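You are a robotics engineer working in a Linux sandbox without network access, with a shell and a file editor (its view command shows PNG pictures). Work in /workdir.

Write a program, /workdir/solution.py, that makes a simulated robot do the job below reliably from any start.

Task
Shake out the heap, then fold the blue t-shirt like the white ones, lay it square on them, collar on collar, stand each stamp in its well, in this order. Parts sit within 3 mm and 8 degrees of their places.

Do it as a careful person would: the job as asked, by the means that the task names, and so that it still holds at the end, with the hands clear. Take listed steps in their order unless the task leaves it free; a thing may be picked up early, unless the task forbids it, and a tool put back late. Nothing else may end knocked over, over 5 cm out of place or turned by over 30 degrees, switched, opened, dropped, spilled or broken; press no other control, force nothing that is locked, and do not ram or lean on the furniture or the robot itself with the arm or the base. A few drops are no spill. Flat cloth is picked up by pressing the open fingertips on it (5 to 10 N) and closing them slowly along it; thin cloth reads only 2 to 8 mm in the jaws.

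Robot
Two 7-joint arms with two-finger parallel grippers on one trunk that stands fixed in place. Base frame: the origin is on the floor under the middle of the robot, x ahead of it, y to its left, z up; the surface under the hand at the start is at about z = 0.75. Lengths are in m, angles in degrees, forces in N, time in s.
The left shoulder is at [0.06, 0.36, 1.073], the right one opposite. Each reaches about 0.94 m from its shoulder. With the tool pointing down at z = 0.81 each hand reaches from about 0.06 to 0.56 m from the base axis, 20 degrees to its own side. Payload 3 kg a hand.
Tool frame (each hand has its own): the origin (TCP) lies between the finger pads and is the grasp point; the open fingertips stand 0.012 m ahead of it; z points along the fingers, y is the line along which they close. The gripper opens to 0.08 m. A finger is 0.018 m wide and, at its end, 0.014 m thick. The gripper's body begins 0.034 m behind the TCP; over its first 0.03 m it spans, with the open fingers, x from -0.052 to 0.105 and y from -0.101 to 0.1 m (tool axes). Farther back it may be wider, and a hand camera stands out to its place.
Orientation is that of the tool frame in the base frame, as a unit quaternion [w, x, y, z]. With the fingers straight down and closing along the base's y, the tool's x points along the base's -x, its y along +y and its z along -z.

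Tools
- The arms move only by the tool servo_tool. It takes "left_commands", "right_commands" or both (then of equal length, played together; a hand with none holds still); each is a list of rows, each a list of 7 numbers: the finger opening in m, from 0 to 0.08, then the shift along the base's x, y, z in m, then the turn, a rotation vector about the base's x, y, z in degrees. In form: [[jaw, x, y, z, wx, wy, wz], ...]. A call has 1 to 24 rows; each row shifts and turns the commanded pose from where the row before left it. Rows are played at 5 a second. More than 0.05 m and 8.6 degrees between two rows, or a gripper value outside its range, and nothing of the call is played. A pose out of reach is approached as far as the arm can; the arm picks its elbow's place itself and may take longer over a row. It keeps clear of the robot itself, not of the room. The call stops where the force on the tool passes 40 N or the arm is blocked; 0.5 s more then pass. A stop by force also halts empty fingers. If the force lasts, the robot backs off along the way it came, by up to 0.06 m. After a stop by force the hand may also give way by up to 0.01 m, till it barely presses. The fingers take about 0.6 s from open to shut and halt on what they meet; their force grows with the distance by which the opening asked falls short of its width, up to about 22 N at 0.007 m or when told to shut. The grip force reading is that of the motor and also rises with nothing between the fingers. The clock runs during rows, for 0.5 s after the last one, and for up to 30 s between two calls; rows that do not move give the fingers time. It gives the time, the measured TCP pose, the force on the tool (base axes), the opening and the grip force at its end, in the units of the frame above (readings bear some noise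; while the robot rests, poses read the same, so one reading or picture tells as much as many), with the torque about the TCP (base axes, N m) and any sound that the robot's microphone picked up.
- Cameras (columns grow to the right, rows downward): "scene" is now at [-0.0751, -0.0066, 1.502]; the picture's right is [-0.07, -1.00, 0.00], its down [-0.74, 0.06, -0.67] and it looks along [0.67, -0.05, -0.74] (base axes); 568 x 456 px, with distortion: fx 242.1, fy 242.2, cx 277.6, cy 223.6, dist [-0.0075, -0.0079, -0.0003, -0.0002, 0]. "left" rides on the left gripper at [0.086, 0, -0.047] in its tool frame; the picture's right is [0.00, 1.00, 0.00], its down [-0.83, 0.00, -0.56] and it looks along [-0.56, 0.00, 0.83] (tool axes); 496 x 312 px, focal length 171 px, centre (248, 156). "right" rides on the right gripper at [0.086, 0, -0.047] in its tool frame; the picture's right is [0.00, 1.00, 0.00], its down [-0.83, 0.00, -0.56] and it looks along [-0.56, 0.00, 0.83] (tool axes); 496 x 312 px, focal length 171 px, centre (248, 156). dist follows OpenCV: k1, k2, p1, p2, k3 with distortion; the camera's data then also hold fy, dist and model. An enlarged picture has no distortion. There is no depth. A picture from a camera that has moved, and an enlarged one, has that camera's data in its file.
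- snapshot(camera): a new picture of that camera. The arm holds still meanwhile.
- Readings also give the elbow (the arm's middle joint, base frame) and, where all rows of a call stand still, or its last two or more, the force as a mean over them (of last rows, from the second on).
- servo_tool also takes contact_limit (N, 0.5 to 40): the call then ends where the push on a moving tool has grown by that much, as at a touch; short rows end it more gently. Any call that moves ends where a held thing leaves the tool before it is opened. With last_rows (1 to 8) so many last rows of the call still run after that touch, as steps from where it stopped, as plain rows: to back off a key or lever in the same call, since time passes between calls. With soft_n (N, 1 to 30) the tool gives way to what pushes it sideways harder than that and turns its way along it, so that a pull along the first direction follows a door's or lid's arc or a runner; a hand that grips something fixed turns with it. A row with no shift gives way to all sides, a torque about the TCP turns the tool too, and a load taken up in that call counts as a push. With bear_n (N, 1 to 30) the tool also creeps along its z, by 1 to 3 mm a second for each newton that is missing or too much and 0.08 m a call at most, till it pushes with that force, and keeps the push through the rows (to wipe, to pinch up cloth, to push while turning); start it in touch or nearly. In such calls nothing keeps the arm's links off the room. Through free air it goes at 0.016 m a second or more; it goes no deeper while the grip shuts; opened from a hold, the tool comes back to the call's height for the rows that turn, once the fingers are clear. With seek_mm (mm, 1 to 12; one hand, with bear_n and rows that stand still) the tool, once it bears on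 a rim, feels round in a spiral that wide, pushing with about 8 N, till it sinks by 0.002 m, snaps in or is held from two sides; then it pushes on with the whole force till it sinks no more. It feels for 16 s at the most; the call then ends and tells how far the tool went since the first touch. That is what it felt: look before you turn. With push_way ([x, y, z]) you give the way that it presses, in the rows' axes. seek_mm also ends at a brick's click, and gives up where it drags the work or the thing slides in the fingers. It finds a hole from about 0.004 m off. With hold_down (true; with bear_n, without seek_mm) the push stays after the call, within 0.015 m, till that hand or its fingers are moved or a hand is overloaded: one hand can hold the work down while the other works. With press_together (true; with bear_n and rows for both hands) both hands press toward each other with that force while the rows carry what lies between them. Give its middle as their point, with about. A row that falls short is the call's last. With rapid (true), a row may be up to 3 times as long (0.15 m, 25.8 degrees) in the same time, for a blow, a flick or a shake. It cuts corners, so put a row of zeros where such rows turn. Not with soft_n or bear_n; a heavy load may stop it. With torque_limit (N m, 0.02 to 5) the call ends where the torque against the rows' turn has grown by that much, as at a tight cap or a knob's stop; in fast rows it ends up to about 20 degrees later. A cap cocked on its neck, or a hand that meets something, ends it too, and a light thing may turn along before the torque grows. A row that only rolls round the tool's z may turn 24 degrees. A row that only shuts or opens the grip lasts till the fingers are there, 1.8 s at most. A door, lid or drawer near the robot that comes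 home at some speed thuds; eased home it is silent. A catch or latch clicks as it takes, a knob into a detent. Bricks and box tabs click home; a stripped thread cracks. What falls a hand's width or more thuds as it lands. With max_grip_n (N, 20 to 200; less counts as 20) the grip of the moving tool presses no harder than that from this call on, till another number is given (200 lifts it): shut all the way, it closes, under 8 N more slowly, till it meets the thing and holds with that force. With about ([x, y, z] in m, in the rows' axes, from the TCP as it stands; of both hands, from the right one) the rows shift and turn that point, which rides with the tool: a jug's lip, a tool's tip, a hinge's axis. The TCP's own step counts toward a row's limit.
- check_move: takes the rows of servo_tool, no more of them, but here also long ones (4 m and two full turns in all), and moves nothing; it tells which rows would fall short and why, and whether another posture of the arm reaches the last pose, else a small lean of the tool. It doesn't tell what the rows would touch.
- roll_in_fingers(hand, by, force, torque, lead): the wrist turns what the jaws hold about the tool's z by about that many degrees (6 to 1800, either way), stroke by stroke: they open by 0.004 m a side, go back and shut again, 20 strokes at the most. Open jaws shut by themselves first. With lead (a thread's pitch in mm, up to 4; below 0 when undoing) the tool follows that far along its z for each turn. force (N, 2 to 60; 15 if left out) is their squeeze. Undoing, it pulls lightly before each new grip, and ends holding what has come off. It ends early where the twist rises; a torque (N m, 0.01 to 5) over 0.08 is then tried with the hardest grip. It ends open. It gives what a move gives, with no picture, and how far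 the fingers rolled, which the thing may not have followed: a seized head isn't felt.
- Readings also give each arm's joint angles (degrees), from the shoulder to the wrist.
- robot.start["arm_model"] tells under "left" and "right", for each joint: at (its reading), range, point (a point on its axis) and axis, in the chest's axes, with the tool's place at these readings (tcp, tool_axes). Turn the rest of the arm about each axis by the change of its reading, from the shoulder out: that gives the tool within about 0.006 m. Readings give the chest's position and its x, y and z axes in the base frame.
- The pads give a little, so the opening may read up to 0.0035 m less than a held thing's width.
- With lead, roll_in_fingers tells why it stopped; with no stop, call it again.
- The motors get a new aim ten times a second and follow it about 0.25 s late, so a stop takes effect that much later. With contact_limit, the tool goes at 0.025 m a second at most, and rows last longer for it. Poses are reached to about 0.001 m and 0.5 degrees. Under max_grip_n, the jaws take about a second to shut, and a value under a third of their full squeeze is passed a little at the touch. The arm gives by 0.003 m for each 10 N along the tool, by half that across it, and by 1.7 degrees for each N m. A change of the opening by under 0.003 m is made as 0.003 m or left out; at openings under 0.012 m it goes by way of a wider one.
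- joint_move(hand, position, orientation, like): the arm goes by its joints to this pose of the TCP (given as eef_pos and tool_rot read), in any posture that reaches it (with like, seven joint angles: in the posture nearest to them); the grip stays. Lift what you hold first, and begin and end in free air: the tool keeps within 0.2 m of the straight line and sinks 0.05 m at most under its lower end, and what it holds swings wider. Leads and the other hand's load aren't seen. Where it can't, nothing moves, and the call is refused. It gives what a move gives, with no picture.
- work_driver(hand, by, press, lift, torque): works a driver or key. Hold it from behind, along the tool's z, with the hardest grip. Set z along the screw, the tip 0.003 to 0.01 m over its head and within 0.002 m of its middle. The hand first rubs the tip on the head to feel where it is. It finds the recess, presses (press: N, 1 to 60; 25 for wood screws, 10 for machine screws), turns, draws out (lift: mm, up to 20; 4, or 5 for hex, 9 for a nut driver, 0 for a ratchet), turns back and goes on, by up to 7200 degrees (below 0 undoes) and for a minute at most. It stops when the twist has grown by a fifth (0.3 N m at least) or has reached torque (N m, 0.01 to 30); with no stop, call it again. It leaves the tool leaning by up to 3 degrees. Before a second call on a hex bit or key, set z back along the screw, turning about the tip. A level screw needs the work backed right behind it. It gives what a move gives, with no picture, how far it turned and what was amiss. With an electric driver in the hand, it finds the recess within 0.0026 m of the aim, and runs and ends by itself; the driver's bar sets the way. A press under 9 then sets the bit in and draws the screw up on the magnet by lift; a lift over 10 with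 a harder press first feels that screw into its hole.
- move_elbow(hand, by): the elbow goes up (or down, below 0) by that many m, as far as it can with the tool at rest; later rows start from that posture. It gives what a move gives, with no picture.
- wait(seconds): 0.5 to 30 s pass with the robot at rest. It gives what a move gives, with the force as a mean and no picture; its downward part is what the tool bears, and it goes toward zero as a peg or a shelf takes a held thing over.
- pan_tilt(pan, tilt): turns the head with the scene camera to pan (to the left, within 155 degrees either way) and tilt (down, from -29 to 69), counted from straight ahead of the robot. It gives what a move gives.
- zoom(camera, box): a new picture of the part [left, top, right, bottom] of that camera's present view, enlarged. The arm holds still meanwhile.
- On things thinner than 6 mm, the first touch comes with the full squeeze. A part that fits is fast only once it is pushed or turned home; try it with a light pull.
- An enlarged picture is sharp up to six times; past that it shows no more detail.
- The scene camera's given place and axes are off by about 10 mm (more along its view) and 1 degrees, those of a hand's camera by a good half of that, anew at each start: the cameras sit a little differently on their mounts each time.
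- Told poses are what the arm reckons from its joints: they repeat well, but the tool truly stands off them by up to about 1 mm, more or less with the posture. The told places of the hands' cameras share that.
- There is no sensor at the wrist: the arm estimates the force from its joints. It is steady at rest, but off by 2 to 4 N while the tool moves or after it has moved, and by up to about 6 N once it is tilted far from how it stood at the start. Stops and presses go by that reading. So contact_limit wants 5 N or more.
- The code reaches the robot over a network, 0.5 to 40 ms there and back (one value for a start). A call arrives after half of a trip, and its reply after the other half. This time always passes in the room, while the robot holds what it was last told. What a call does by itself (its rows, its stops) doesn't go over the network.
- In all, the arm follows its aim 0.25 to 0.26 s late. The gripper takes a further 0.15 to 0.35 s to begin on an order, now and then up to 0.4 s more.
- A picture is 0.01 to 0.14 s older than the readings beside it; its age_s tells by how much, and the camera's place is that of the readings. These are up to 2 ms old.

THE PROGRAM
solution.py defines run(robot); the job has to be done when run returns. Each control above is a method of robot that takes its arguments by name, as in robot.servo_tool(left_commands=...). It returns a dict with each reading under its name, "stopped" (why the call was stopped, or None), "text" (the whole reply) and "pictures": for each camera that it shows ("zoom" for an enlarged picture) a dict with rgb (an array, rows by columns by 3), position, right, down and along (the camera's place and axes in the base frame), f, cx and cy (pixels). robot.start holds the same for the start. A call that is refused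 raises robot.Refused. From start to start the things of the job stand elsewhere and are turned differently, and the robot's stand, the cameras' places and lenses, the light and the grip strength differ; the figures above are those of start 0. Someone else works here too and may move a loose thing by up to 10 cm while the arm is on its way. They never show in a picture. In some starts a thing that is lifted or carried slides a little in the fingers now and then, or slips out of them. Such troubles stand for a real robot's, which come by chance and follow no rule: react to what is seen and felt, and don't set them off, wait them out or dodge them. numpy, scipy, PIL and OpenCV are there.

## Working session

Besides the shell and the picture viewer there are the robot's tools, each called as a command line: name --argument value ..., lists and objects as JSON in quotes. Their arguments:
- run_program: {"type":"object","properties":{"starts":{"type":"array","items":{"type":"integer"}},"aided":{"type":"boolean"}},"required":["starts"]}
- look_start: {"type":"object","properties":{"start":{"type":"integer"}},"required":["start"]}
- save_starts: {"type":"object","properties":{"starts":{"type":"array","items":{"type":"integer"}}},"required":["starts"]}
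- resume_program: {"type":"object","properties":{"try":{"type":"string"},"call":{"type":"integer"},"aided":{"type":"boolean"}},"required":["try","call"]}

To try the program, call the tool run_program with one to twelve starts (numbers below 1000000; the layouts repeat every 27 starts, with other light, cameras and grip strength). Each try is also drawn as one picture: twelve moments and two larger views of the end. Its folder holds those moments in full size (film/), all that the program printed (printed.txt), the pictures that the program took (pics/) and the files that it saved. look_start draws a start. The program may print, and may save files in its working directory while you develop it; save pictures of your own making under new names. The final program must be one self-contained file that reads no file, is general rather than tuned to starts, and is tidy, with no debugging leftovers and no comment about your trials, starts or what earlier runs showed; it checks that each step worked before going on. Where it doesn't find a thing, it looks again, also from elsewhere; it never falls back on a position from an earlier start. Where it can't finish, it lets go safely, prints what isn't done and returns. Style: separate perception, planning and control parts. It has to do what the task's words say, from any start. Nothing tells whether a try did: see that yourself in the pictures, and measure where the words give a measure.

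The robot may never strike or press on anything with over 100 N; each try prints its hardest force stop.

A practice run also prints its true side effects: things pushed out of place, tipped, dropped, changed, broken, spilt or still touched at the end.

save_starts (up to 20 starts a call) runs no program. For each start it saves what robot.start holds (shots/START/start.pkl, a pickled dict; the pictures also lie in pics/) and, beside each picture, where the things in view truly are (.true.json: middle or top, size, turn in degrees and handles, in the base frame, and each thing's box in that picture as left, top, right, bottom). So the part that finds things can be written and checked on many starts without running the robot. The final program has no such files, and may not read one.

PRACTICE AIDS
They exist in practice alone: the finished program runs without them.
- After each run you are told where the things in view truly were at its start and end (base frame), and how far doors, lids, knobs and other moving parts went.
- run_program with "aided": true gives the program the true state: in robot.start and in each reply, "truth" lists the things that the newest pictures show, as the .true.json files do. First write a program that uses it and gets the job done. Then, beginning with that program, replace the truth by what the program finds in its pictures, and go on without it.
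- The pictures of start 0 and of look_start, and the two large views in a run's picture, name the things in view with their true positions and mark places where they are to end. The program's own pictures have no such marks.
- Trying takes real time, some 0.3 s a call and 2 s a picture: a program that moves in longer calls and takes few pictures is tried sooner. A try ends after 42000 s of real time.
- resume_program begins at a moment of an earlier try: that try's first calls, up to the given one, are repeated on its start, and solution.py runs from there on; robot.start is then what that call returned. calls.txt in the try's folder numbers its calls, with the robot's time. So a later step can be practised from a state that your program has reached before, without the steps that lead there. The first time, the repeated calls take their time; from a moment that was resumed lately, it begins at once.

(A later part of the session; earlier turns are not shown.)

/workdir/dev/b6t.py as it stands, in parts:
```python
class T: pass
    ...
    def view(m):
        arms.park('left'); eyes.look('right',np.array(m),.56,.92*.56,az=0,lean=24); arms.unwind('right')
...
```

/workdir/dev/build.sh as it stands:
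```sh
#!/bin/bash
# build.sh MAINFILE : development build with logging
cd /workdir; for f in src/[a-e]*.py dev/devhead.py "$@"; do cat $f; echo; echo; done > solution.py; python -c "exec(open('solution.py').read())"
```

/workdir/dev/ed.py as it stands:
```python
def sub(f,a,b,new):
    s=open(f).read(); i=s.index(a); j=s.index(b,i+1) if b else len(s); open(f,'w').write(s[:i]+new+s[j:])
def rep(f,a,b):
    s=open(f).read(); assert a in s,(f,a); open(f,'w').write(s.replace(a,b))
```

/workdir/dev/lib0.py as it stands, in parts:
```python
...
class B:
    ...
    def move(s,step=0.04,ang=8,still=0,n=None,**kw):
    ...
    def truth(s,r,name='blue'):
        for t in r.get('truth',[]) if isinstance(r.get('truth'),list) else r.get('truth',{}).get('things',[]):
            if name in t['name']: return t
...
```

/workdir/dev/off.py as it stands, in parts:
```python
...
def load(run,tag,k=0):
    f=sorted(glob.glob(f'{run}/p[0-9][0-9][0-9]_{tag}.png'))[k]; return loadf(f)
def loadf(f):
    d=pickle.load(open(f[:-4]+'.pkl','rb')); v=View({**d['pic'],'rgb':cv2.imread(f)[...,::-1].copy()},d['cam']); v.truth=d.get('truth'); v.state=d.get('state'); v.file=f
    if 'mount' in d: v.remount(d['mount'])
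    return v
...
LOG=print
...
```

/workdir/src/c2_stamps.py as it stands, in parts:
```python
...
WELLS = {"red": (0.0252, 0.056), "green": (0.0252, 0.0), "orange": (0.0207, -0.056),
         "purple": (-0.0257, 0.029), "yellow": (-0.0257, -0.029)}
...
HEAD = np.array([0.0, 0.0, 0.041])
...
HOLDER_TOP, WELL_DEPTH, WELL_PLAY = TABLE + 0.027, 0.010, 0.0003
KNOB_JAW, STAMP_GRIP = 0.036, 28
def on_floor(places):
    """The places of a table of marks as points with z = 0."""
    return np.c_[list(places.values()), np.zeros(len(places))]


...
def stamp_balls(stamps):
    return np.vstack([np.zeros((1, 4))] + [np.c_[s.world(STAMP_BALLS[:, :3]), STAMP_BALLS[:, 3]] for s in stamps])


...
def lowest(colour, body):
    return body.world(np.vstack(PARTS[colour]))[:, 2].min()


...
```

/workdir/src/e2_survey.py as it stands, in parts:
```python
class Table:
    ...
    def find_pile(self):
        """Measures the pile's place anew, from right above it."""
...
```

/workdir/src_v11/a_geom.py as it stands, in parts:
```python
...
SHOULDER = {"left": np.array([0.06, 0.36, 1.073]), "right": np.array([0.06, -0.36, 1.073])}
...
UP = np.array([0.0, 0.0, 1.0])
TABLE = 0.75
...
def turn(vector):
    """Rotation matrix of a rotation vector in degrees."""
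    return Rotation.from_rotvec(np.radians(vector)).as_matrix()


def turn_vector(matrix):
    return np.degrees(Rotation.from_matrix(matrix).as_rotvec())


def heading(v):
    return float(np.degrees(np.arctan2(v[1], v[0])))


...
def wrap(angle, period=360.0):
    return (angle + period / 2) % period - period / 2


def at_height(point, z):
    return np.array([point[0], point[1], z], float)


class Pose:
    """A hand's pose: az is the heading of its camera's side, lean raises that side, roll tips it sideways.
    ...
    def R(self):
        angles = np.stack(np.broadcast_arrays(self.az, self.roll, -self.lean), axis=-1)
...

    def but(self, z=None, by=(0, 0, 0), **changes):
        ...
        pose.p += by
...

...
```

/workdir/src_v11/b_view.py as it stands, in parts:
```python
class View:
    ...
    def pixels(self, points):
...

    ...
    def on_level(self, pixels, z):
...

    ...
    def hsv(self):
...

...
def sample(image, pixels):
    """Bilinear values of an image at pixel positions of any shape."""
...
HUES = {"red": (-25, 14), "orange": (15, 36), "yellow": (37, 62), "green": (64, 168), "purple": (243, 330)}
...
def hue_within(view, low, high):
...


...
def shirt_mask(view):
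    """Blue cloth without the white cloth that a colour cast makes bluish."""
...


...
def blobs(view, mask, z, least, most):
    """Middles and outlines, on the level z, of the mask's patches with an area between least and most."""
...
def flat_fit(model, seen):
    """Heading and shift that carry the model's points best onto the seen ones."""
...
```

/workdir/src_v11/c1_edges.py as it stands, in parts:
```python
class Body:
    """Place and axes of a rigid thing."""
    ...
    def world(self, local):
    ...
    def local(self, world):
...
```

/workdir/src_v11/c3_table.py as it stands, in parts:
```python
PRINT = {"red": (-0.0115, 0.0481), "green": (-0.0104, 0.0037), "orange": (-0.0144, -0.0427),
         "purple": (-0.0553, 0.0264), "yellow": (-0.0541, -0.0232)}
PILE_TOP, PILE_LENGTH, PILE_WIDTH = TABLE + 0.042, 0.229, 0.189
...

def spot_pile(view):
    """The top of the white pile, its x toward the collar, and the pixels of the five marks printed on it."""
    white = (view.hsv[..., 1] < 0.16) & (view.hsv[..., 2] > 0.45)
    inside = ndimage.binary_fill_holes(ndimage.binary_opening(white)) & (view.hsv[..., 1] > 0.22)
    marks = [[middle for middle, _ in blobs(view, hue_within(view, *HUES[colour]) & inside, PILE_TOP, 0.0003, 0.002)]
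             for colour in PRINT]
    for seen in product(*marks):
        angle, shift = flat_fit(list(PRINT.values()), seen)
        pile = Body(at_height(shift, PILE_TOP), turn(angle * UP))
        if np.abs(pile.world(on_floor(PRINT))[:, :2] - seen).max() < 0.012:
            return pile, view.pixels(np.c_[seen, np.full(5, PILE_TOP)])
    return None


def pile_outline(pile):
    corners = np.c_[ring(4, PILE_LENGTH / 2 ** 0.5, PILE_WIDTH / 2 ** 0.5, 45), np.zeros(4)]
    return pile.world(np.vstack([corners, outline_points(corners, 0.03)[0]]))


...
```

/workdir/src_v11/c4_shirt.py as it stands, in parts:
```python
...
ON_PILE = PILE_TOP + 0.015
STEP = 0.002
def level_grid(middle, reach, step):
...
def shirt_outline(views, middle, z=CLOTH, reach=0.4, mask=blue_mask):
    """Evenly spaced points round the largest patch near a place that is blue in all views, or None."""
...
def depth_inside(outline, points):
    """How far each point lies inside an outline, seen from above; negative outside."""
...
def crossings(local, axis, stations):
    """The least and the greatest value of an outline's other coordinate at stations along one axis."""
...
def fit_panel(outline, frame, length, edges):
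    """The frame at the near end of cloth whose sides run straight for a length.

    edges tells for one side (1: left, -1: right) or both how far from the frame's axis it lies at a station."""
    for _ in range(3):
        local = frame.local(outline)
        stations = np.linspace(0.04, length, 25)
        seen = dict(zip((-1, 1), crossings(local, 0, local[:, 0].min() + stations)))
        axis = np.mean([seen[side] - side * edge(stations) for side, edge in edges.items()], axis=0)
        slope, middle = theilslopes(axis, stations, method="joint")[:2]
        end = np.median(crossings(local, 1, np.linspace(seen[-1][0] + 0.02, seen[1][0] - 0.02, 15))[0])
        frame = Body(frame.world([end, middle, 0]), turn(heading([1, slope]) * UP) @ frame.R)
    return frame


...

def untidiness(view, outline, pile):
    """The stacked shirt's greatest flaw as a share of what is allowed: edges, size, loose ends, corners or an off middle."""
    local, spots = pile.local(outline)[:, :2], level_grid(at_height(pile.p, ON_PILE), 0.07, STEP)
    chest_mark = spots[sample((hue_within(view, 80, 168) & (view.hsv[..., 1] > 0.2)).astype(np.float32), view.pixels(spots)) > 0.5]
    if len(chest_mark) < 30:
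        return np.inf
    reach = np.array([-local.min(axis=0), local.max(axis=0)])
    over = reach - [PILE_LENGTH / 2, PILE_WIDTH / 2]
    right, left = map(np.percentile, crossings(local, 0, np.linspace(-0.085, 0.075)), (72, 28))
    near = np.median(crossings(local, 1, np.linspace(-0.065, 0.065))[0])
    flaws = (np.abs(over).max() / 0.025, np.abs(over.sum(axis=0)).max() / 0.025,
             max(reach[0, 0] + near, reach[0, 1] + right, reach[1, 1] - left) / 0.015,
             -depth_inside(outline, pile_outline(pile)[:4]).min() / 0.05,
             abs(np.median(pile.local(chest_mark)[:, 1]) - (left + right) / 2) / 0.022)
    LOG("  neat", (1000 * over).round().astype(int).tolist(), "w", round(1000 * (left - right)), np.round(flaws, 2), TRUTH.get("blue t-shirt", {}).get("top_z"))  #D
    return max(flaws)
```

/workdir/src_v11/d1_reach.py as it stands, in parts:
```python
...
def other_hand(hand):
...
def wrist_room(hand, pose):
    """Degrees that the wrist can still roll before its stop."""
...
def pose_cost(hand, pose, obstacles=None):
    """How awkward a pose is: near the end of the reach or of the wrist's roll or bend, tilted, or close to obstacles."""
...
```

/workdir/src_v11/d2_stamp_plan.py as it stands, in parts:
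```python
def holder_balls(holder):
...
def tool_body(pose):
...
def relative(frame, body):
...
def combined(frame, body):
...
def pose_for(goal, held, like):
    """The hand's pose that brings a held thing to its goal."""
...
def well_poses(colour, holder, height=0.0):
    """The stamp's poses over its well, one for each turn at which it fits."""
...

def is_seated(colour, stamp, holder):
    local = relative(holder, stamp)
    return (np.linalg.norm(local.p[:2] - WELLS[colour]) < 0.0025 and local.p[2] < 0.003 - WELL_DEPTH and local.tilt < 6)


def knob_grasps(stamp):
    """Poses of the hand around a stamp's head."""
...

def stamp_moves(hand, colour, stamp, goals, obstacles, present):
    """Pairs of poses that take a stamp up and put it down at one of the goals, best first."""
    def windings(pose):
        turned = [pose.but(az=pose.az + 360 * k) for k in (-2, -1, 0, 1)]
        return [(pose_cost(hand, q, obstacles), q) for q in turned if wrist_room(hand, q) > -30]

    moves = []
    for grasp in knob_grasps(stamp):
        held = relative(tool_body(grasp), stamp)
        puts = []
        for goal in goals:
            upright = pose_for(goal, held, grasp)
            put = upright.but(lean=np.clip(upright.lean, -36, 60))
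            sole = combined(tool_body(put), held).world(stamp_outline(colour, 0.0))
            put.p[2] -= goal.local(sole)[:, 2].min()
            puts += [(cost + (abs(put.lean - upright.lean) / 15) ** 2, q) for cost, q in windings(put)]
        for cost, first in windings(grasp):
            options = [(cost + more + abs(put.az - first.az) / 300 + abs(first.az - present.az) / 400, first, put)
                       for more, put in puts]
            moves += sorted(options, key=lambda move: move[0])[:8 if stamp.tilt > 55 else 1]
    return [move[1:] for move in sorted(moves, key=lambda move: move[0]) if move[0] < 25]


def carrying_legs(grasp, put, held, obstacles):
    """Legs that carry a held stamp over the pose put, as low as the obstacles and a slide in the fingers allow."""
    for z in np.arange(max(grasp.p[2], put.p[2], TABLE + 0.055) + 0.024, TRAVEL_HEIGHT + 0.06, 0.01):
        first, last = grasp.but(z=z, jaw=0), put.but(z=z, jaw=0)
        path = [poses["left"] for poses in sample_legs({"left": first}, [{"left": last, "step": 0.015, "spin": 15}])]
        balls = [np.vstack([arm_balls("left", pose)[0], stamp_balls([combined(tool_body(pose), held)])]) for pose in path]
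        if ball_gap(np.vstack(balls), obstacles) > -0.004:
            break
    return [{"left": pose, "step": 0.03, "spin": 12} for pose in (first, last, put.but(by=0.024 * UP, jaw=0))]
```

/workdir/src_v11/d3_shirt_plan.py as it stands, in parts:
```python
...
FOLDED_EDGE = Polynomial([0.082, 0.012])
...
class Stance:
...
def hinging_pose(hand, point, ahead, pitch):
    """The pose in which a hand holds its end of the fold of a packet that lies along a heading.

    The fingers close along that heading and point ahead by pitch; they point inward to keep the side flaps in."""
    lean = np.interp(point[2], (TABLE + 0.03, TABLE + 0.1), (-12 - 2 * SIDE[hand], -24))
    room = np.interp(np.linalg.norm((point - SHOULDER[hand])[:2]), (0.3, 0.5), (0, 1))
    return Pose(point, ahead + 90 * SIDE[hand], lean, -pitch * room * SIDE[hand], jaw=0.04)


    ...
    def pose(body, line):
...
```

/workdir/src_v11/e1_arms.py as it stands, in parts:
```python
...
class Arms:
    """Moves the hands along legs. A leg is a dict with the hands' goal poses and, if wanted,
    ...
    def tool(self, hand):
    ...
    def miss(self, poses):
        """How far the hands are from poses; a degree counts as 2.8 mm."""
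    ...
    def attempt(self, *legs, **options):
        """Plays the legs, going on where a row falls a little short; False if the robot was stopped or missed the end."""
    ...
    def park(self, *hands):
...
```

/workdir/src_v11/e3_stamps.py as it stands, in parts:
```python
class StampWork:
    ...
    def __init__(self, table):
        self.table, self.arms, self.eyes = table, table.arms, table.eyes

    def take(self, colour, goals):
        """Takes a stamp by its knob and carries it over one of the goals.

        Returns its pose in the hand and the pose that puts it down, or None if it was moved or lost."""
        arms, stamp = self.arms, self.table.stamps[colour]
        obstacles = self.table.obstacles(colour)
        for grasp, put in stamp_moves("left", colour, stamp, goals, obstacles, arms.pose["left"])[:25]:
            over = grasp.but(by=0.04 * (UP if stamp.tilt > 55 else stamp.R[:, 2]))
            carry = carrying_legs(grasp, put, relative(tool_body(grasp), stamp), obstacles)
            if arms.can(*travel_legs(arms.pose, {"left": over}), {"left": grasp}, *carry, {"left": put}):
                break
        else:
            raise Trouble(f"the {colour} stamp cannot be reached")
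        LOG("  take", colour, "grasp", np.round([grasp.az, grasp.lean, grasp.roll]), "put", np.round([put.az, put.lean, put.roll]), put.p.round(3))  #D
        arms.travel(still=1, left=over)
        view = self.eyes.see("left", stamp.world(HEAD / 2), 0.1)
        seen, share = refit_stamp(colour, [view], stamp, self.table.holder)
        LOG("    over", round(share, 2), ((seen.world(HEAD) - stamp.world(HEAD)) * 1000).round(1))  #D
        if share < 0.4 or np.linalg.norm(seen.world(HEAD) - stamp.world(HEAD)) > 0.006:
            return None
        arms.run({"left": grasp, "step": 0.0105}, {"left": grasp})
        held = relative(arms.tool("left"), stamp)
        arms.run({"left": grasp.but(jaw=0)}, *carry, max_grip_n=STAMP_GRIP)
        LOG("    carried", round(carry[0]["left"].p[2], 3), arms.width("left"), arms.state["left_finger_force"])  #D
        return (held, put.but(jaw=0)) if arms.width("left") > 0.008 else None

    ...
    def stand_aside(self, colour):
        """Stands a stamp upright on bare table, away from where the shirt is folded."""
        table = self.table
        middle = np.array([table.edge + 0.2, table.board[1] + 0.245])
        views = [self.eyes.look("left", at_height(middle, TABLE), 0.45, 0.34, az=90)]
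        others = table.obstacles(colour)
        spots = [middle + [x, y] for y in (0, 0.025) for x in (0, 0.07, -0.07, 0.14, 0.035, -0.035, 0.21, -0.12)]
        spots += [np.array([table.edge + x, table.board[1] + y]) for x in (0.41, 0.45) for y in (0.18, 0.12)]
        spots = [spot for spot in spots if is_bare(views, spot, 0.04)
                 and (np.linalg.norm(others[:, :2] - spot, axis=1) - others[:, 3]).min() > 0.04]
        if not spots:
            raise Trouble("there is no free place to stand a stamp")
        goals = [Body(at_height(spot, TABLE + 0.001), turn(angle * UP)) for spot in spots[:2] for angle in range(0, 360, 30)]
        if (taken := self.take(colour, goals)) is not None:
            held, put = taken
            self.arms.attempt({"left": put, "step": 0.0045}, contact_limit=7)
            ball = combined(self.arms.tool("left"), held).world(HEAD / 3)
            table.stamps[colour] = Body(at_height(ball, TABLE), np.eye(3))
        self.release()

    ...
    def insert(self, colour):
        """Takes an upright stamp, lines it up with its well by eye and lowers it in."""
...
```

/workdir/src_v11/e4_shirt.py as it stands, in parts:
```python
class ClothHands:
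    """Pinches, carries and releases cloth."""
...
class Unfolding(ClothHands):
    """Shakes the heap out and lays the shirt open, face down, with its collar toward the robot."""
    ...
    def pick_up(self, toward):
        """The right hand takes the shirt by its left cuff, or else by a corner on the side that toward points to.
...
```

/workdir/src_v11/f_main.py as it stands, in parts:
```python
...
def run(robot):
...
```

View /workdir/v/a.png

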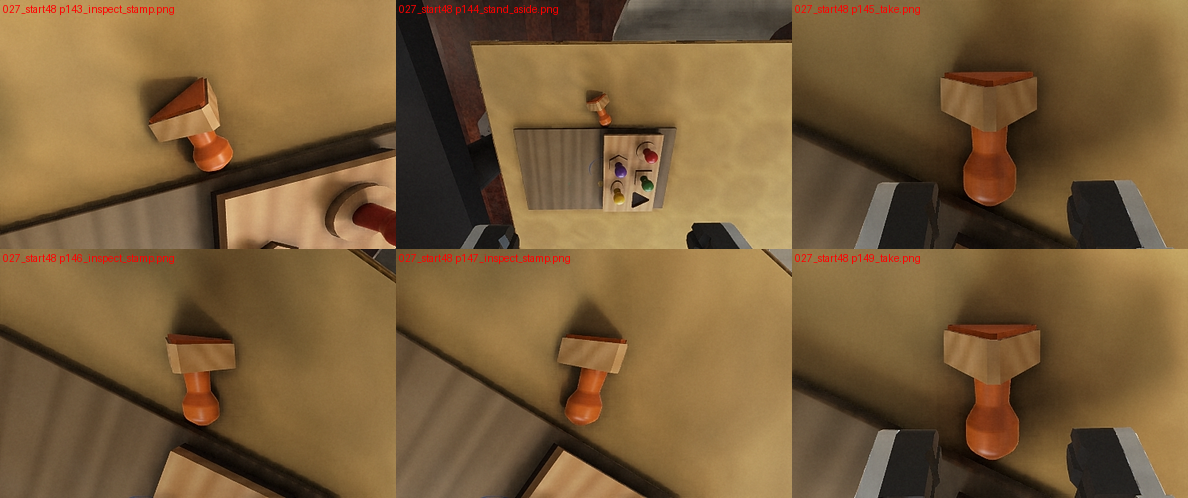

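```bash
cd /workdir && python - <<'E'
import sys; sys.path.insert(0,'dev')
from ed import *
rep('src/d3_shirt_plan.py','''    room = np.interp(np.linalg.norm((point - SHOULDER[hand])[:2]), (0.3, 0.5), (0, 1))
''','''    own, other = (np.linalg.norm((point - SHOULDER[name])[:2]) for name in (hand, other_hand(hand)))
    room = np.clip(min((own - 0.3) / 0.2, (other - 0.21) / 0.12), 0, 1)
''')
rep('src/d3_shirt_plan.py','''The fingers close along that heading and point ahead by pitch; they point inward to keep the side flaps in.''','''The fingers close along that heading and point ahead by pitch, as far as the shoulders leave room for the wrist;
    they point inward to keep the side flaps in.''')
sub('src/c4_shirt.py','def untidiness',None,'''def untidiness(view, outline, packet, pile):
    """The stacked shirt's greatest flaw as a share of what is allowed: edges, size, corners, turn, loose ends or an off middle."""
    spots = level_grid(at_height(pile.p, ON_PILE), 0.07, STEP)
    chest_mark = spots[sample((hue_within(view, 80, 168) & (view.hsv[..., 1] > 0.2)).astype(np.float32), view.pixels(spots)) > 0.5]
    if len(chest_mark) < 30:
        return np.inf
    on_pile, own = pile.local(outline)[:, :2], packet.local(outline)
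    over = np.array([-on_pile.min(axis=0), on_pile.max(axis=0)]) - [PILE_LENGTH / 2, PILE_WIDTH / 2]
    right, left = map(np.percentile, crossings(own, 0, np.linspace(0.03, 0.19)), (72, 28))
    flaws = (np.abs(over).max() / 0.025, np.abs(over.sum(axis=0)).max() / 0.025,
             -depth_inside(outline, pile_outline(pile)[:4]).min() / 0.05, abs(turn_vector(packet.R @ pile.R.T)[2]) / 8,
             max(-own[:, 0].min(), right - own[:, 1].min(), own[:, 1].max() - left) / 0.015,
             abs(np.median(packet.local(chest_mark)[:, 1]) - (left + right) / 2) / 0.022)
    LOG("  neat", (1000 * over).round().astype(int).tolist(), "w", round(1000 * (left - right)), "turn", turn_vector(packet.R @ pile.R.T)[2].round(1), np.round(flaws, 2), TRUTH.get("blue t-shirt", {}).get("top_z"))  #D
    return max(flaws)
''')
rep('src/e4_shirt.py','untidiness(view, outline, pile)','untidiness(view, outline, packet, pile)')
E
cat > dev/neat2.py <<'E'
exec(open('dev/off.py').read()); TRUTH={}
for d in sys.argv[1:]:
    F=sorted(glob.glob(d+'/p[0-9][0-9][0-9]_*.png'))
    for i,f in enumerate(F):
        if f.endswith('lay_on_pile.png') and i+1<len(F) and F[i+1].endswith('inspect.png'):
            v=loadf(F[i+1]); pile=spot_pile(loadf(F[i-1]))[0]; t=v.truth['folded white t-shirt']; b=v.truth['blue t-shirt']
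            o=shirt_outline([v],pile.p,ON_PILE,mask=shirt_mask); pk=fit_panel(o,Body(pile.world([-PILE_LENGTH/2,0,0]),pile.R),0.17,{1:FOLDED_EDGE,-1:FOLDED_EDGE})
            print(d[5:8],d[-2:],'dyaw %.0f'%wrap(heading(pile.R[:,0])-t['yaw']-90),'neck',(1000*Body(t['centre'],turn((t['yaw']+90)*UP)).local(np.array(b['neck']))[:2]).round(),end=''); untidiness(v,o,pk,pile)
E
python dev/neat2.py runs/025_start* runs/027_start*
```

```text
025 16 dyaw 0 neck [ 89. -24.]  neat [[4, -2], [-16, 0]] w 172 turn 0.3 [0.64 0.49 0.71 0.04 0.5  0.73] None
025 20 dyaw 1 neck [103.   8.]  neat [[5, -3], [-5, 7]] w 176 turn 1.8 [0.27 0.17 0.63 0.22 0.63 0.29] None
025 25 dyaw 0 neck [93. -2.]  neat [[11, 3], [-9, 0]] w 176 turn -1.7 [0.43 0.1  0.65 0.22 0.54 0.2 ] None
025 27 dyaw 0 neck [94.  3.]  neat [[4, -9], [-6, -1]] w 168 turn -0.1 [0.37 0.42 0.49 0.01 0.38 0.19] None
025 29 dyaw 0 neck [ 94. -16.]  neat [[0, 1], [-9, -1]] w 173 turn 0.9 [0.36 0.34 0.53 0.11 0.53 0.44] None
025 30 dyaw 0 neck [94. -6.]  neat [[6, 3], [-12, 11]] w 175 turn 1.6 [0.47 0.58 0.58 0.2  0.97 0.08] None
025 30 dyaw -0 neck [ 80. -24.]  neat [[15, 7], [-18, 2]] w 173 turn -1.8 [0.71 0.34 0.7  0.23 0.97 0.52] None
025 31 dyaw 0 neck [ 96. -16.]  neat [[-1, 6], [-4, 1]] w 174 turn -0.2 [0.24 0.27 0.6  0.02 0.76 0.02] None
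025 32 dyaw 0 neck [ 95. -13.]  neat [[6, -4], [-10, -6]] w 175 turn -0.8 [0.41 0.38 0.65 0.1  0.22 0.51] None
025 36 dyaw 0 neck [100. -18.]  neat [[-1, 9], [-6, 0]] w 183 turn -1.7 [0.38 0.37 0.44 0.21 0.54 0.5 ] None
027 28 dyaw -0 neck [107.  -5.]  neat [[3, 16], [1, 4]] w 180 turn -2.0 [0.65 0.8  0.45 0.25 1.13 0.19] None
027 28 dyaw 0 neck [98.  2.]  neat [[3, 3], [-5, 1]] w 169 turn -0.8 [0.18 0.15 0.58 0.1  0.91 0.09] None
027 34 dyaw -1 neck [ 98. -26.]  neat [[3, 12], [-5, -3]] w 179 turn -4.8 [0.47 0.36 0.48 0.6  0.86 0.24] None
027 34 dyaw 0 neck [ 91. -12.]  neat [[1, 1], [-10, -5]] w 175 turn -2.4 [0.41 0.39 0.52 0.3  0.51 0.13] None
027 35 dyaw 0 neck [112.   3.]  neat [[-6, 4], [1, 6]] w 178 turn 0.0 [0.25 0.4  0.4  0.   0.7  0.12] None
027 37 dyaw -0 neck [113.  10.]  neat [[-8, -3], [-2, 1]] w 171 turn 1.4 [0.32 0.4  0.55 0.18 0.57 0.32] None
027 38 dyaw -0 neck [97.  0.]  neat [[-5, -3], [-7, -6]] w 164 turn 3.6 [0.26 0.47 0.66 0.45 0.43 0.03] None
027 40 dyaw -1 neck [ 97. -18.]  neat [[-3, 0], [-6, 1]] w 175 turn -3.7 [0.26 0.38 0.58 0.46 0.31 0.16] None
027 41 dyaw 0 neck [105. -10.]  neat [[-6, 8], [-3, -4]] w 179 turn -0.7 [0.32 0.37 0.46 0.09 0.5  0.01] None
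027 42 dyaw 0 neck [98. 10.]  neat [[-2, -3], [-11, -8]] w 168 turn -1.9 [0.45 0.53 0.78 0.24 0.33 0.63] None
027 48 dyaw 0 neck [105.   5.]  neat [[-3, 4], [0, 1]] w 172 turn -5.6 [0.17 0.23 0.57 0.7  0.66 0.45] None
027 48 dyaw -0 neck [105.  -3.]  neat [[2, 7], [0, 23]] w 186 turn 3.5 [0.94 1.22 0.41 0.44 1.23 0.27] None
027 48 dyaw 0 neck [109. -35.]  neat [[-6, 16], [27, 43]] w 182 turn -28.5 [1.71 2.36 1.4  3.56 0.71 0.03] None
027 53 dyaw 0 neck [105.  -8.]  neat [[3, -2], [-5, 0]] w 172 turn 0.1 [0.21 0.11 0.57 0.01 0.52 0.07] None
```

```bash
cd /workdir && python - <<'E'
import sys; sys.path.insert(0,'dev')
from ed import *
sub('src/c3_table.py','def spot_pile','def pile_outline','''def spot_print(view, cloth, z):
    """The top of a folded shirt with this mask, its x toward the collar, and the pixels of the five marks printed on it."""
    inside = ndimage.binary_fill_holes(ndimage.binary_opening(cloth)) & (view.hsv[..., 1] > 0.22)
    marks = [[middle for middle, _ in blobs(view, hue_within(view, *HUES[colour]) & inside, z, 0.0003, 0.002)] for colour in PRINT]
    for seen in product(*marks):
        angle, shift = flat_fit(list(PRINT.values()), seen)
        top = Body(at_height(shift, z), turn(angle * UP))
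        if np.abs(top.world(on_floor(PRINT))[:, :2] - seen).max() < 0.012:
            return top, view.pixels(np.c_[seen, np.full(5, z)])
    return None


def spot_pile(view):
    return spot_print(view, (view.hsv[..., 1] < 0.16) & (view.hsv[..., 2] > 0.45), PILE_TOP)


''')
E
cat > /tmp/t.py <<'E'
exec(open('dev/off.py').read()); TRUTH={}; ims=[]
for d in sys.argv[1:]:
    F=sorted(glob.glob(d+'/p[0-9][0-9][0-9]_*.png'))
    for i,f in enumerate(F):
        if f.endswith('lay_on_pile.png') and i+1<len(F) and F[i+1].endswith('inspect.png'):
            v=loadf(F[i+1]); pile=spot_pile(loadf(F[i-1]))[0]; t=v.truth['folded white t-shirt']; b=v.truth['blue t-shirt']
            cloth=shirt_mask(v); inside = ndimage.binary_fill_holes(ndimage.binary_opening(cloth)) & (v.hsv[..., 1] > 0.22)
            A=[[round(1e4*cv2.contourArea(np.float32(o)),1) for m,o in blobs(v,hue_within(v,*HUES[c])&inside,ON_PILE,0.00005,0.003)] for c in PRINT]
            r=spot_print(v,cloth,ON_PILE+.008)
            print(d[5:8],d[-2:],A,end=' ')
            if r: print('res',(1000*np.abs(r[0].local(v.on_level(r[1],ON_PILE+.008))-on_floor(PRINT)).max()).round(),'neck in print',(1000*r[0].local(np.array(b['neck']))[:2]).round(),'rel',(1000*pile.local(r[0].p)[:2]).round(),round(wrap(heading(r[0].R[:,0])-heading(pile.R[:,0]))),'neck/pile',(1000*pile.local(np.array(b['neck']))[:2]).round())
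            else: print(None)
E
python /tmp/t.py runs/025_start* runs/027_start*
```

```text
025 16 [[6.7, 0.9], [5.7], [5.3], [7.1], [6.0]] res 2.0 neck in print [89.  4.] rel [  1. -19.] -6 neck/pile [ 90. -25.]
025 20 [[7.2, 0.5], [6.5], [5.8], [7.2, 0.5], [6.9]] res 1.0 neck in print [85. -8.] rel [16.  9.] 4 neck/pile [102.   6.]
025 25 [[6.6], [6.5], [4.9], [6.3, 9.8], [5.6]] res 1.0 neck in print [89.  1.] rel [4. 0.] -3 neck/pile [93. -3.]
025 27 [[7.5, 8.5], [6.8], [4.3], [7.6, 11.6], [7.1]] res 2.0 neck in print [84. -1.] rel [10.  5.] -1 neck/pile [94.  1.]
025 29 [[8.1], [6.8], [5.1], [7.5], [5.9]] res 2.0 neck in print [86.  4.] rel [  8. -15.] -4 neck/pile [ 94. -18.]
025 30 [[7.3], [6.8], [4.1], [7.3, 10.7], [6.8]] res 2.0 neck in print [88. -1.] rel [ 5. -3.] -3 neck/pile [94. -8.]
025 30 [[1.4, 7.4], [6.2], [3.7], [7.3, 11.0], [6.5]] res 2.0 neck in print [94.  4.] rel [-12. -16.] -8 neck/pile [ 81. -26.]
025 31 [[6.8, 7.1], [6.2], [4.7], [7.0, 10.5], [7.2]] res 1.0 neck in print [86.  1.] rel [11. -7.] -7 neck/pile [ 96. -17.]
025 32 [[7.2, 1.0], [6.3], [4.8], [6.3, 10.5], [6.7]] res 1.0 neck in print [92.  5.] rel [  2. -16.] -3 neck/pile [ 94. -15.]
025 36 [[7.4], [6.8], [4.8], [6.8, 1.1], [5.9]] res 2.0 neck in print [85.  3.] rel [ 15. -15.] -5 neck/pile [100. -20.]
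027 28 [[6.1, 7.1], [5.9], [4.5], [6.4, 9.8], [6.6]] res 1.0 neck in print [92. -2.] rel [16. -2.] -2 neck/pile [108.  -6.]
027 28 [[6.0], [5.8], [5.1], [6.0, 9.6], [6.7]] res 2.0 neck in print [90.  8.] rel [ 8. -2.] -3 neck/pile [97. -0.]
027 34 [[7.6, 7.9], [7.2], [5.8], [6.9], [7.4]] res 1.0 neck in print [92.  3.] rel [  6. -14.] -9 neck/pile [ 97. -25.]
027 34 [[7.6], [7.6], [5.6], [7.0], [7.3]] res 1.0 neck in print [82.  2.] rel [ 9. -8.] -5 neck/pile [ 91. -13.]
027 35 [[7.6], [6.8], [4.6], [7.7, 0.7], [7.4]] res 1.0 neck in print [94. -1.] rel [18.  2.] 0 neck/pile [111.   2.]
027 37 [[7.2, 0.7], [7.2], [5.3], [7.0], [7.1]] res 1.0 neck in print [90. -1.] rel [21.  6.] 3 neck/pile [111.  11.]
027 38 [[8.4], [8.7], [7.2], [8.0], [8.6]] res 2.0 neck in print [76. -3.] rel [19.  1.] 2 neck/pile [96.  0.]
027 40 [[9.0], [8.1], [], [8.5], [7.4]] None
027 41 [[6.7, 7.4], [6.4], [5.0], [7.3, 1.3], [7.3]] res 1.0 neck in print [84.  5.] rel [19. -9.] -6 neck/pile [103. -13.]
027 42 [[8.3], [7.5], [5.8], [8.0], [7.6]] res 1.0 neck in print [85. -1.] rel [13. 10.] 0 neck/pile [98.  9.]
027 48 [[7.3, 0.6], [6.9], [5.0], [7.3], [7.4]] res 1.0 neck in print [89.  1.] rel [16.  7.] -3 neck/pile [105.   3.]
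027 48 [[7.7], [6.7], [5.0], [6.7], [6.6]] res 2.0 neck in print [89.  2.] rel [15. -1.] -3 neck/pile [104.  -4.]
027 48 [[7.9], [6.8], [5.5], [7.1], [6.6]] res 2.0 neck in print [91.  6.] rel [28.  5.] -32 neck/pile [109. -38.]
027 53 [[8.1, 0.8], [8.1], [6.1], [7.7], [7.7]] res 0.0 neck in print [89. -1.] rel [16. -5.] -2 neck/pile [105.  -9.]
```

```bash
cd /workdir && python - <<'E'
import sys; sys.path.insert(0,'dev')
from ed import *
sub('src/c3_table.py','def spot_print','def pile_outline','''def spot_print(view, cloth, z, colours):
    """The top of a folded shirt with this mask, its x toward the collar, and the pixels of the marks printed on it."""
    inside = ndimage.binary_fill_holes(ndimage.binary_opening(cloth)) & (view.hsv[..., 1] > 0.22)
    marks = [[middle for middle, _ in blobs(view, hue_within(view, *HUES[colour]) & inside, z, 0.0003, 0.002)] for colour in colours]
    model = on_floor({colour: PRINT[colour] for colour in colours})
    for seen in product(*marks):
        angle, shift = flat_fit(model[:, :2], seen)
        top = Body(at_height(shift, z), turn(angle * UP))
        if np.abs(top.world(model)[:, :2] - seen).max() < 0.012:
            return top, view.pixels(np.c_[seen, np.full(len(seen), z)])
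    return None


def spot_pile(view):
    return spot_print(view, (view.hsv[..., 1] < 0.16) & (view.hsv[..., 2] > 0.45), PILE_TOP, PRINT)


''')
sub('src/c4_shirt.py','def untidiness',None,'''def untidiness(view, outline, packet, pile):
    """The stacked shirt's greatest flaw as a share of what is allowed: edges, size, corners, turn, loose ends or collar."""
    chest = spot_print(view, shirt_mask(view), ON_PILE + 0.008, ("red", "green", "purple"))
    if chest is None:
        return np.inf
    on_pile, own, collar = pile.local(outline)[:, :2], packet.local(outline), chest[0].world([0.088, 0, 0])
    over = np.array([-on_pile.min(axis=0), on_pile.max(axis=0)]) - [PILE_LENGTH / 2, PILE_WIDTH / 2]
    right, left = map(np.percentile, crossings(own, 0, np.linspace(0.03, 0.19)), (72, 28))
    flaws = (np.abs(over).max() / 0.025, np.abs(over.sum(axis=0)).max() / 0.025,
             -depth_inside(outline, pile_outline(pile)[:4]).min() / 0.05, abs(turn_vector(packet.R @ pile.R.T)[2]) / 8,
             max(-own[:, 0].min(), right - own[:, 1].min(), own[:, 1].max() - left) / 0.015,
             abs(packet.local(collar)[1] - (left + right) / 2) / 0.025, abs(pile.local(collar)[1]) / 0.025)
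    LOG("  neat", (1000 * over).round().astype(int).tolist(), "w", round(1000 * (left - right)), "turn", turn_vector(packet.R @ pile.R.T)[2].round(1), "collar", round(1000 * pile.local(collar)[1]), np.round(flaws, 2), TRUTH.get("blue t-shirt", {}).get("top_z"))  #D
    return max(flaws)
''')
rep('src/f_main.py','''    for _ in range(3):
        open_shirt''','''    for limit in (0.85, 0.9, 1, 1, 1):
        open_shirt''')
rep('src/f_main.py','< 1:','< limit:')
# stamps
sub('src/d2_stamp_plan.py','def stamp_moves','def carrying_legs','''def stem_grasps(stamp):
    """Poses of the hand straight above a lying stamp's stem."""
    return [Pose(stamp.world(0.68 * HEAD) + 0.0045 * UP, heading(stamp.R[:, 2]) + az, jaw=KNOB_JAW) for az in (0, 180)]


def hemmed_in(stamp, obstacles):
    """Whether the hand would touch an obstacle in each grasp around the stamp's head."""
    return all(pose_cost("left", grasp, obstacles) - pose_cost("left", grasp) > 3 for grasp in knob_grasps(stamp))


def stamp_moves(hand, colour, stamp, goals, obstacles, present):
    """Pairs of poses that take a stamp up and put it down at one of the goals, best first."""
    def windings(pose):
        turned = [pose.but(az=pose.az + 360 * k) for k in (-2, -1, 0, 1)]
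        return [(pose_cost(hand, q, obstacles), q) for q in turned if wrist_room(hand, q) > -30]

    moves = []
    for grasp in stem_grasps(stamp) if goals[0].tilt > 55 else knob_grasps(stamp):
        held = relative(tool_body(grasp), stamp)
        puts = []
        for goal in goals:
            exact = pose_for(goal, held, grasp)
            put = exact.but(lean=np.clip(exact.lean, -36, 60))
            put.p[2] += lowest(colour, goal) - lowest(colour, combined(tool_body(put), held))
            puts += [(cost + (abs(put.lean - exact.lean) / 15) ** 2, q) for cost, q in windings(put)]
        for cost, first in windings(grasp):
            options = [(cost + more + abs(put.az - first.az) / 300 + abs(first.az - present.az) / 400, first, put)
                       for more, put in puts]
            moves += sorted(options, key=lambda move: move[0])[:8 if stamp.tilt > 55 else 1]
    return [move[1:] for move in sorted(moves, key=lambda move: move[0]) if move[0] < 25]


''')
rep('src/e3_stamps.py','''        self.table, self.arms, self.eyes = table, table.arms, table.eyes
''','''        self.table, self.arms, self.eyes = table, table.arms, table.eyes
        self.blocked = set()
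''')
rep('src/e3_stamps.py','''or None if it was moved or lost."""''','''or None if it was moved, missed or lost."""''')
rep('src/e3_stamps.py','''        arms.run({"left": grasp, "step": 0.0105}, {"left": grasp})
''','''        arms.attempt({"left": grasp, "step": 0.005}, {"left": grasp}, contact_limit=12)
        if arms.miss({"left": grasp}) > 0.005:
            LOG("    blocked", arms.miss({"left": grasp}))  #D
            self.blocked ^= {colour}
            return None
        self.blocked -= {colour}
''')
rep('src/e3_stamps.py','''        """Stands a stamp upright on bare table, away from where the shirt is folded."""
        table = self.table
''','''        """Stands a stamp upright on bare table, away from where the shirt is folded.

        One that lies where the hand cannot lean to its head is only laid there, to be stood up next time."""
        table, stamp = self.table, self.table.stamps[colour]
''')
rep('src/e3_stamps.py','''        goals = [Body(at_height(spot, TABLE + 0.001), turn(angle * UP)) for spot in spots[:2] for angle in range(0, 360, 30)]
        if (taken := self.take(colour, goals)) is not None:
            held, put = taken
            self.arms.attempt({"left": put, "step": 0.0045}, contact_limit=7)
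            ball = combined(self.arms.tool("left"), held).world(HEAD / 3)
            table.stamps[colour] = Body(at_height(ball, TABLE), np.eye(3))
''','''        lying = stamp.tilt > 55 and (colour in self.blocked or hemmed_in(stamp, others))
        if (taken := self.take(colour, resting_poses(colour, stamp, spots[:2], lying))) is not None:
            held, put = taken
            self.arms.attempt({"left": put, "step": 0.0045}, contact_limit=7)
            stamp = combined(self.arms.tool("left"), held)
            table.stamps[colour] = stamp if lying else Body(at_height(stamp.world(HEAD / 3), TABLE), np.eye(3))
''')
rep('src/d2_stamp_plan.py','''def is_seated''','''def resting_poses(colour, stamp, spots, lying):
    """The stamp's poses on the table at spots: upright, or lying as it does now with its head to the left, ahead or back."""
    if lying:
        turns = [turn((angle - heading(stamp.R[:, 2])) * UP) @ stamp.R for angle in (45, 90, 135)]
    else:
        turns = [turn(angle * UP) for angle in range(0, 360, 30)]
    poses = [Body(at_height(spot, 0) - R @ HEAD / 3, R) for spot in spots for R in turns]
    return [Body(pose.p + (TABLE + 0.001 - lowest(colour, pose)) * UP, pose.R) for pose in poses]


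def is_seated''')
rep('src/d2_stamp_plan.py','''or lying as it does now with its head to the left, ahead or back."""''','''or lying as it does now with its head away from the board."""''')
E
python dev/neat2.py runs/025_start* runs/027_start* | cut -c1-150
cat > /tmp/t.py <<'E'
exec(open('dev/off.py').read())
holder=Body([0.547,0.1283,0.777],np.eye(3)); st=Body(*pickle.load(open('/tmp/st.pkl','rb')))
obs=np.vstack([holder_balls(holder),stamp_balls([well_poses(c,holder,-WELL_DEPTH)[0] for c in WELLS if c!='orange'])])
print(hemmed_in(st,obs)); spots=[np.array([.544,.275]),np.array([.404,.275])]
show=lambda M:[print(g.p,round(g.az),round(g.lean),'->',p.p,round(p.az),round(p.lean),round(p.roll)) for g,p in M[:2]]
G=resting_poses('orange',st,spots,True); M=stamp_moves('left','orange',st,G,obs,Pose([.5,.2,.9],90)); show(M)
for g in G: print(g.p,g.tilt,hemmed_in(g,obs)); show(stamp_moves('left','orange',g,resting_poses('orange',g,spots,False),obs,Pose([.5,.2,.9],90))[:1])
E
python /tmp/t.py
```

```text
025 16 dyaw 0 neck [ 89. -24.]  neat [[4, -2], [-16, 0]] w 172 turn 0.3 collar -29 [0.64 0.49 0.71 0.04 0.5  1.2  1.16] None
025 20 dyaw 1 neck [103.   8.]  neat [[5, -3], [-5, 7]] w 176 turn 1.8 collar 14 [0.27 0.17 0.63 0.22 0.63 0.24 0.54] None
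025 25 dyaw 0 neck [93. -2.]  neat [[11, 3], [-9, 0]] w 176 turn -1.7 collar -5 [0.43 0.1  0.65 0.22 0.54 0.07 0.18] None
025 27 dyaw 0 neck [94.  3.]  neat [[4, -9], [-6, -1]] w 168 turn -0.1 collar 5 [0.37 0.42 0.49 0.01 0.38 0.02 0.2 ] None
025 29 dyaw 0 neck [ 94. -16.]  neat [[0, 1], [-9, -1]] w 173 turn 0.9 collar -20 [0.36 0.34 0.53 0.11 0.53 0.76 0.79] None
025 30 dyaw 0 neck [94. -6.]  neat [[6, 3], [-12, 11]] w 175 turn 1.6 collar -5 [0.47 0.58 0.58 0.2  0.97 0.39 0.2 ] None
025 30 dyaw -0 neck [ 80. -24.]  neat [[15, 7], [-18, 2]] w 173 turn -1.8 collar -30 [0.71 0.34 0.7  0.23 0.97 0.99 1.21] None
025 31 dyaw 0 neck [ 96. -16.]  neat [[-1, 6], [-4, 1]] w 174 turn -0.2 collar -17 [0.24 0.27 0.6  0.02 0.76 0.55 0.68] None
025 32 dyaw 0 neck [ 95. -13.]  neat [[6, -4], [-10, -6]] w 175 turn -0.8 collar -20 [0.41 0.38 0.65 0.1  0.22 0.7  0.82] None
025 36 dyaw 0 neck [100. -18.]  neat [[-1, 9], [-6, 0]] w 183 turn -1.7 collar -24 [0.38 0.37 0.44 0.21 0.54 0.77 0.97] None
027 28 dyaw -0 neck [107.  -5.]  neat [[3, 16], [1, 4]] w 180 turn -2.0 collar -4 [0.65 0.8  0.45 0.25 1.13 0.08 0.15] None
027 28 dyaw 0 neck [98.  2.]  neat [[3, 3], [-5, 1]] w 169 turn -0.8 collar -7 [0.18 0.15 0.58 0.1  0.91 0.32 0.29] None
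027 34 dyaw -1 neck [ 98. -26.]  neat [[3, 12], [-5, -3]] w 179 turn -4.8 collar -26 [0.47 0.36 0.48 0.6  0.86 0.56 1.05] None
027 34 dyaw 0 neck [ 91. -12.]  neat [[1, 1], [-10, -5]] w 175 turn -2.4 collar -16 [0.41 0.39 0.52 0.3  0.51 0.34 0.63] None
027 35 dyaw 0 neck [112.   3.]  neat [[-6, 4], [1, 6]] w 178 turn 0.0 collar 3 [0.25 0.4  0.4  0.   0.7  0.05 0.1 ] None
027 37 dyaw -0 neck [113.  10.]  neat [[-8, -3], [-2, 1]] w 171 turn 1.4 collar 12 [0.32 0.4  0.55 0.18 0.57 0.32 0.49] None
027 38 dyaw -0 neck [97.  0.]  neat [[-5, -3], [-7, -6]] w 164 turn 3.6 collar 7 [0.26 0.47 0.66 0.45 0.43 0.12 0.28] None
027 40 dyaw -1 neck [ 97. -18.]  neat [[-3, 0], [-6, 1]] w 175 turn -3.7 collar -16 [0.26 0.38 0.58 0.46 0.31 0.38 0.65] None
027 41 dyaw 0 neck [105. -10.]  neat [[-6, 8], [-3, -4]] w 179 turn -0.7 collar -18 [0.32 0.37 0.46 0.09 0.5  0.47 0.73] None
027 42 dyaw 0 neck [98. 10.]  neat [[-2, -3], [-11, -8]] w 168 turn -1.9 collar 10 [0.45 0.53 0.78 0.24 0.33 0.57 0.4 ] None
027 48 dyaw 0 neck [105.   5.]  neat [[-3, 4], [0, 1]] w 172 turn -5.6 collar 1 [0.17 0.23 0.57 0.7  0.66 0.39 0.04] None
027 48 dyaw -0 neck [105.  -3.]  neat [[2, 7], [0, 23]] w 186 turn 3.5 collar -9 [0.94 1.22 0.41 0.44 1.23 0.89 0.36] None
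027 48 dyaw 0 neck [109. -35.]  neat [[-6, 16], [27, 43]] w 182 turn -28.5 collar -44 [1.71 2.36 1.4  3.56 0.71 0.47 1.76] None
027 53 dyaw 0 neck [105.  -8.]  neat [[3, -2], [-5, 0]] w 172 turn 0.1 collar -8 [0.21 0.11 0.57 0.01 0.52 0.35 0.32] None
True
[0.49   0.2516 0.7667] 114 0 -> [0.554  0.285  0.7677] 225 0 0
[0.49   0.2516 0.7667] 114 0 -> [0.414  0.285  0.7677] 225 0 0
[0.5344 0.2654 0.7661] 96.0237264643187 False
[0.5632 0.2942 0.7663] 225 45 -> [0.4018 0.2711 0.7942] 241 -36 0
[0.544  0.2614 0.7661] 96.0237264643187 False
[0.544  0.3022 0.7663] 270 45 -> [0.4041 0.2705 0.7942] 271 -36 0
[0.5536 0.2654 0.7661] 96.0237264643187 False
[0.5248 0.2942 0.7663] 135 -16 -> [0.4063 0.2712 0.7945] 121 60 0
[0.3944 0.2654 0.7661] 96.0237264643187 False
[0.4232 0.2942 0.7663] 225 45 -> [0.4018 0.2711 0.7942] 241 -36 0
[0.404  0.2614 0.7661] 96.0237264643187 False
[0.404  0.3022 0.7663] 270 45 -> [0.4041 0.2705 0.7942] 271 -36 0
[0.4136 0.2654 0.7661] 96.0237264643187 False
[0.3848 0.2942 0.7663] 135 -16 -> [0.4063 0.2712 0.7945] 121 60 0
```

```bash
cd /workdir && sed -i 's/chest\[0\].world(\[0.088, 0, 0\])/chest[0].world([0.07, 0, 0])/' src/c4_shirt.py && cat > dev/run_stamps.py <<'E'
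_call=Arms.call
def call(self,name,**k):
    r=_call(self,name,**k); CLOCK[0]=self.state['time_s']; return r
Arms.call=call
ClothHands.carry=lambda s,*a:False
def fold_shirt(table):
    u=Unfolding(table); u.pick_up(np.zeros(3)); table.arms.park('right'); table.find_pile(); t=TRUTH['folded white t-shirt']
    LOG('PILE',((table.pile.p-t['centre'])*1000).round(1),round(wrap(heading(table.pile.R[:,0])-t['yaw']-90),1))
_h=hemmed_in; FORCED=[]
def hemmed_in(stamp,obs):
    if FORCE[0] and not FORCED: FORCED.append(1); LOG('FORCED'); return True
    r=_h(stamp,obs)
    if r: LOG('HEMMED')
    return r
FORCE=[True]
_run=run
def run(robot):
    try: _run(robot)
    except Exception: LOG('CRASH',traceback.format_exc()[-900:])
E
bash dev/build.sh src/f_main.py dev/run_stamps.py
```

```text
(no output)
```

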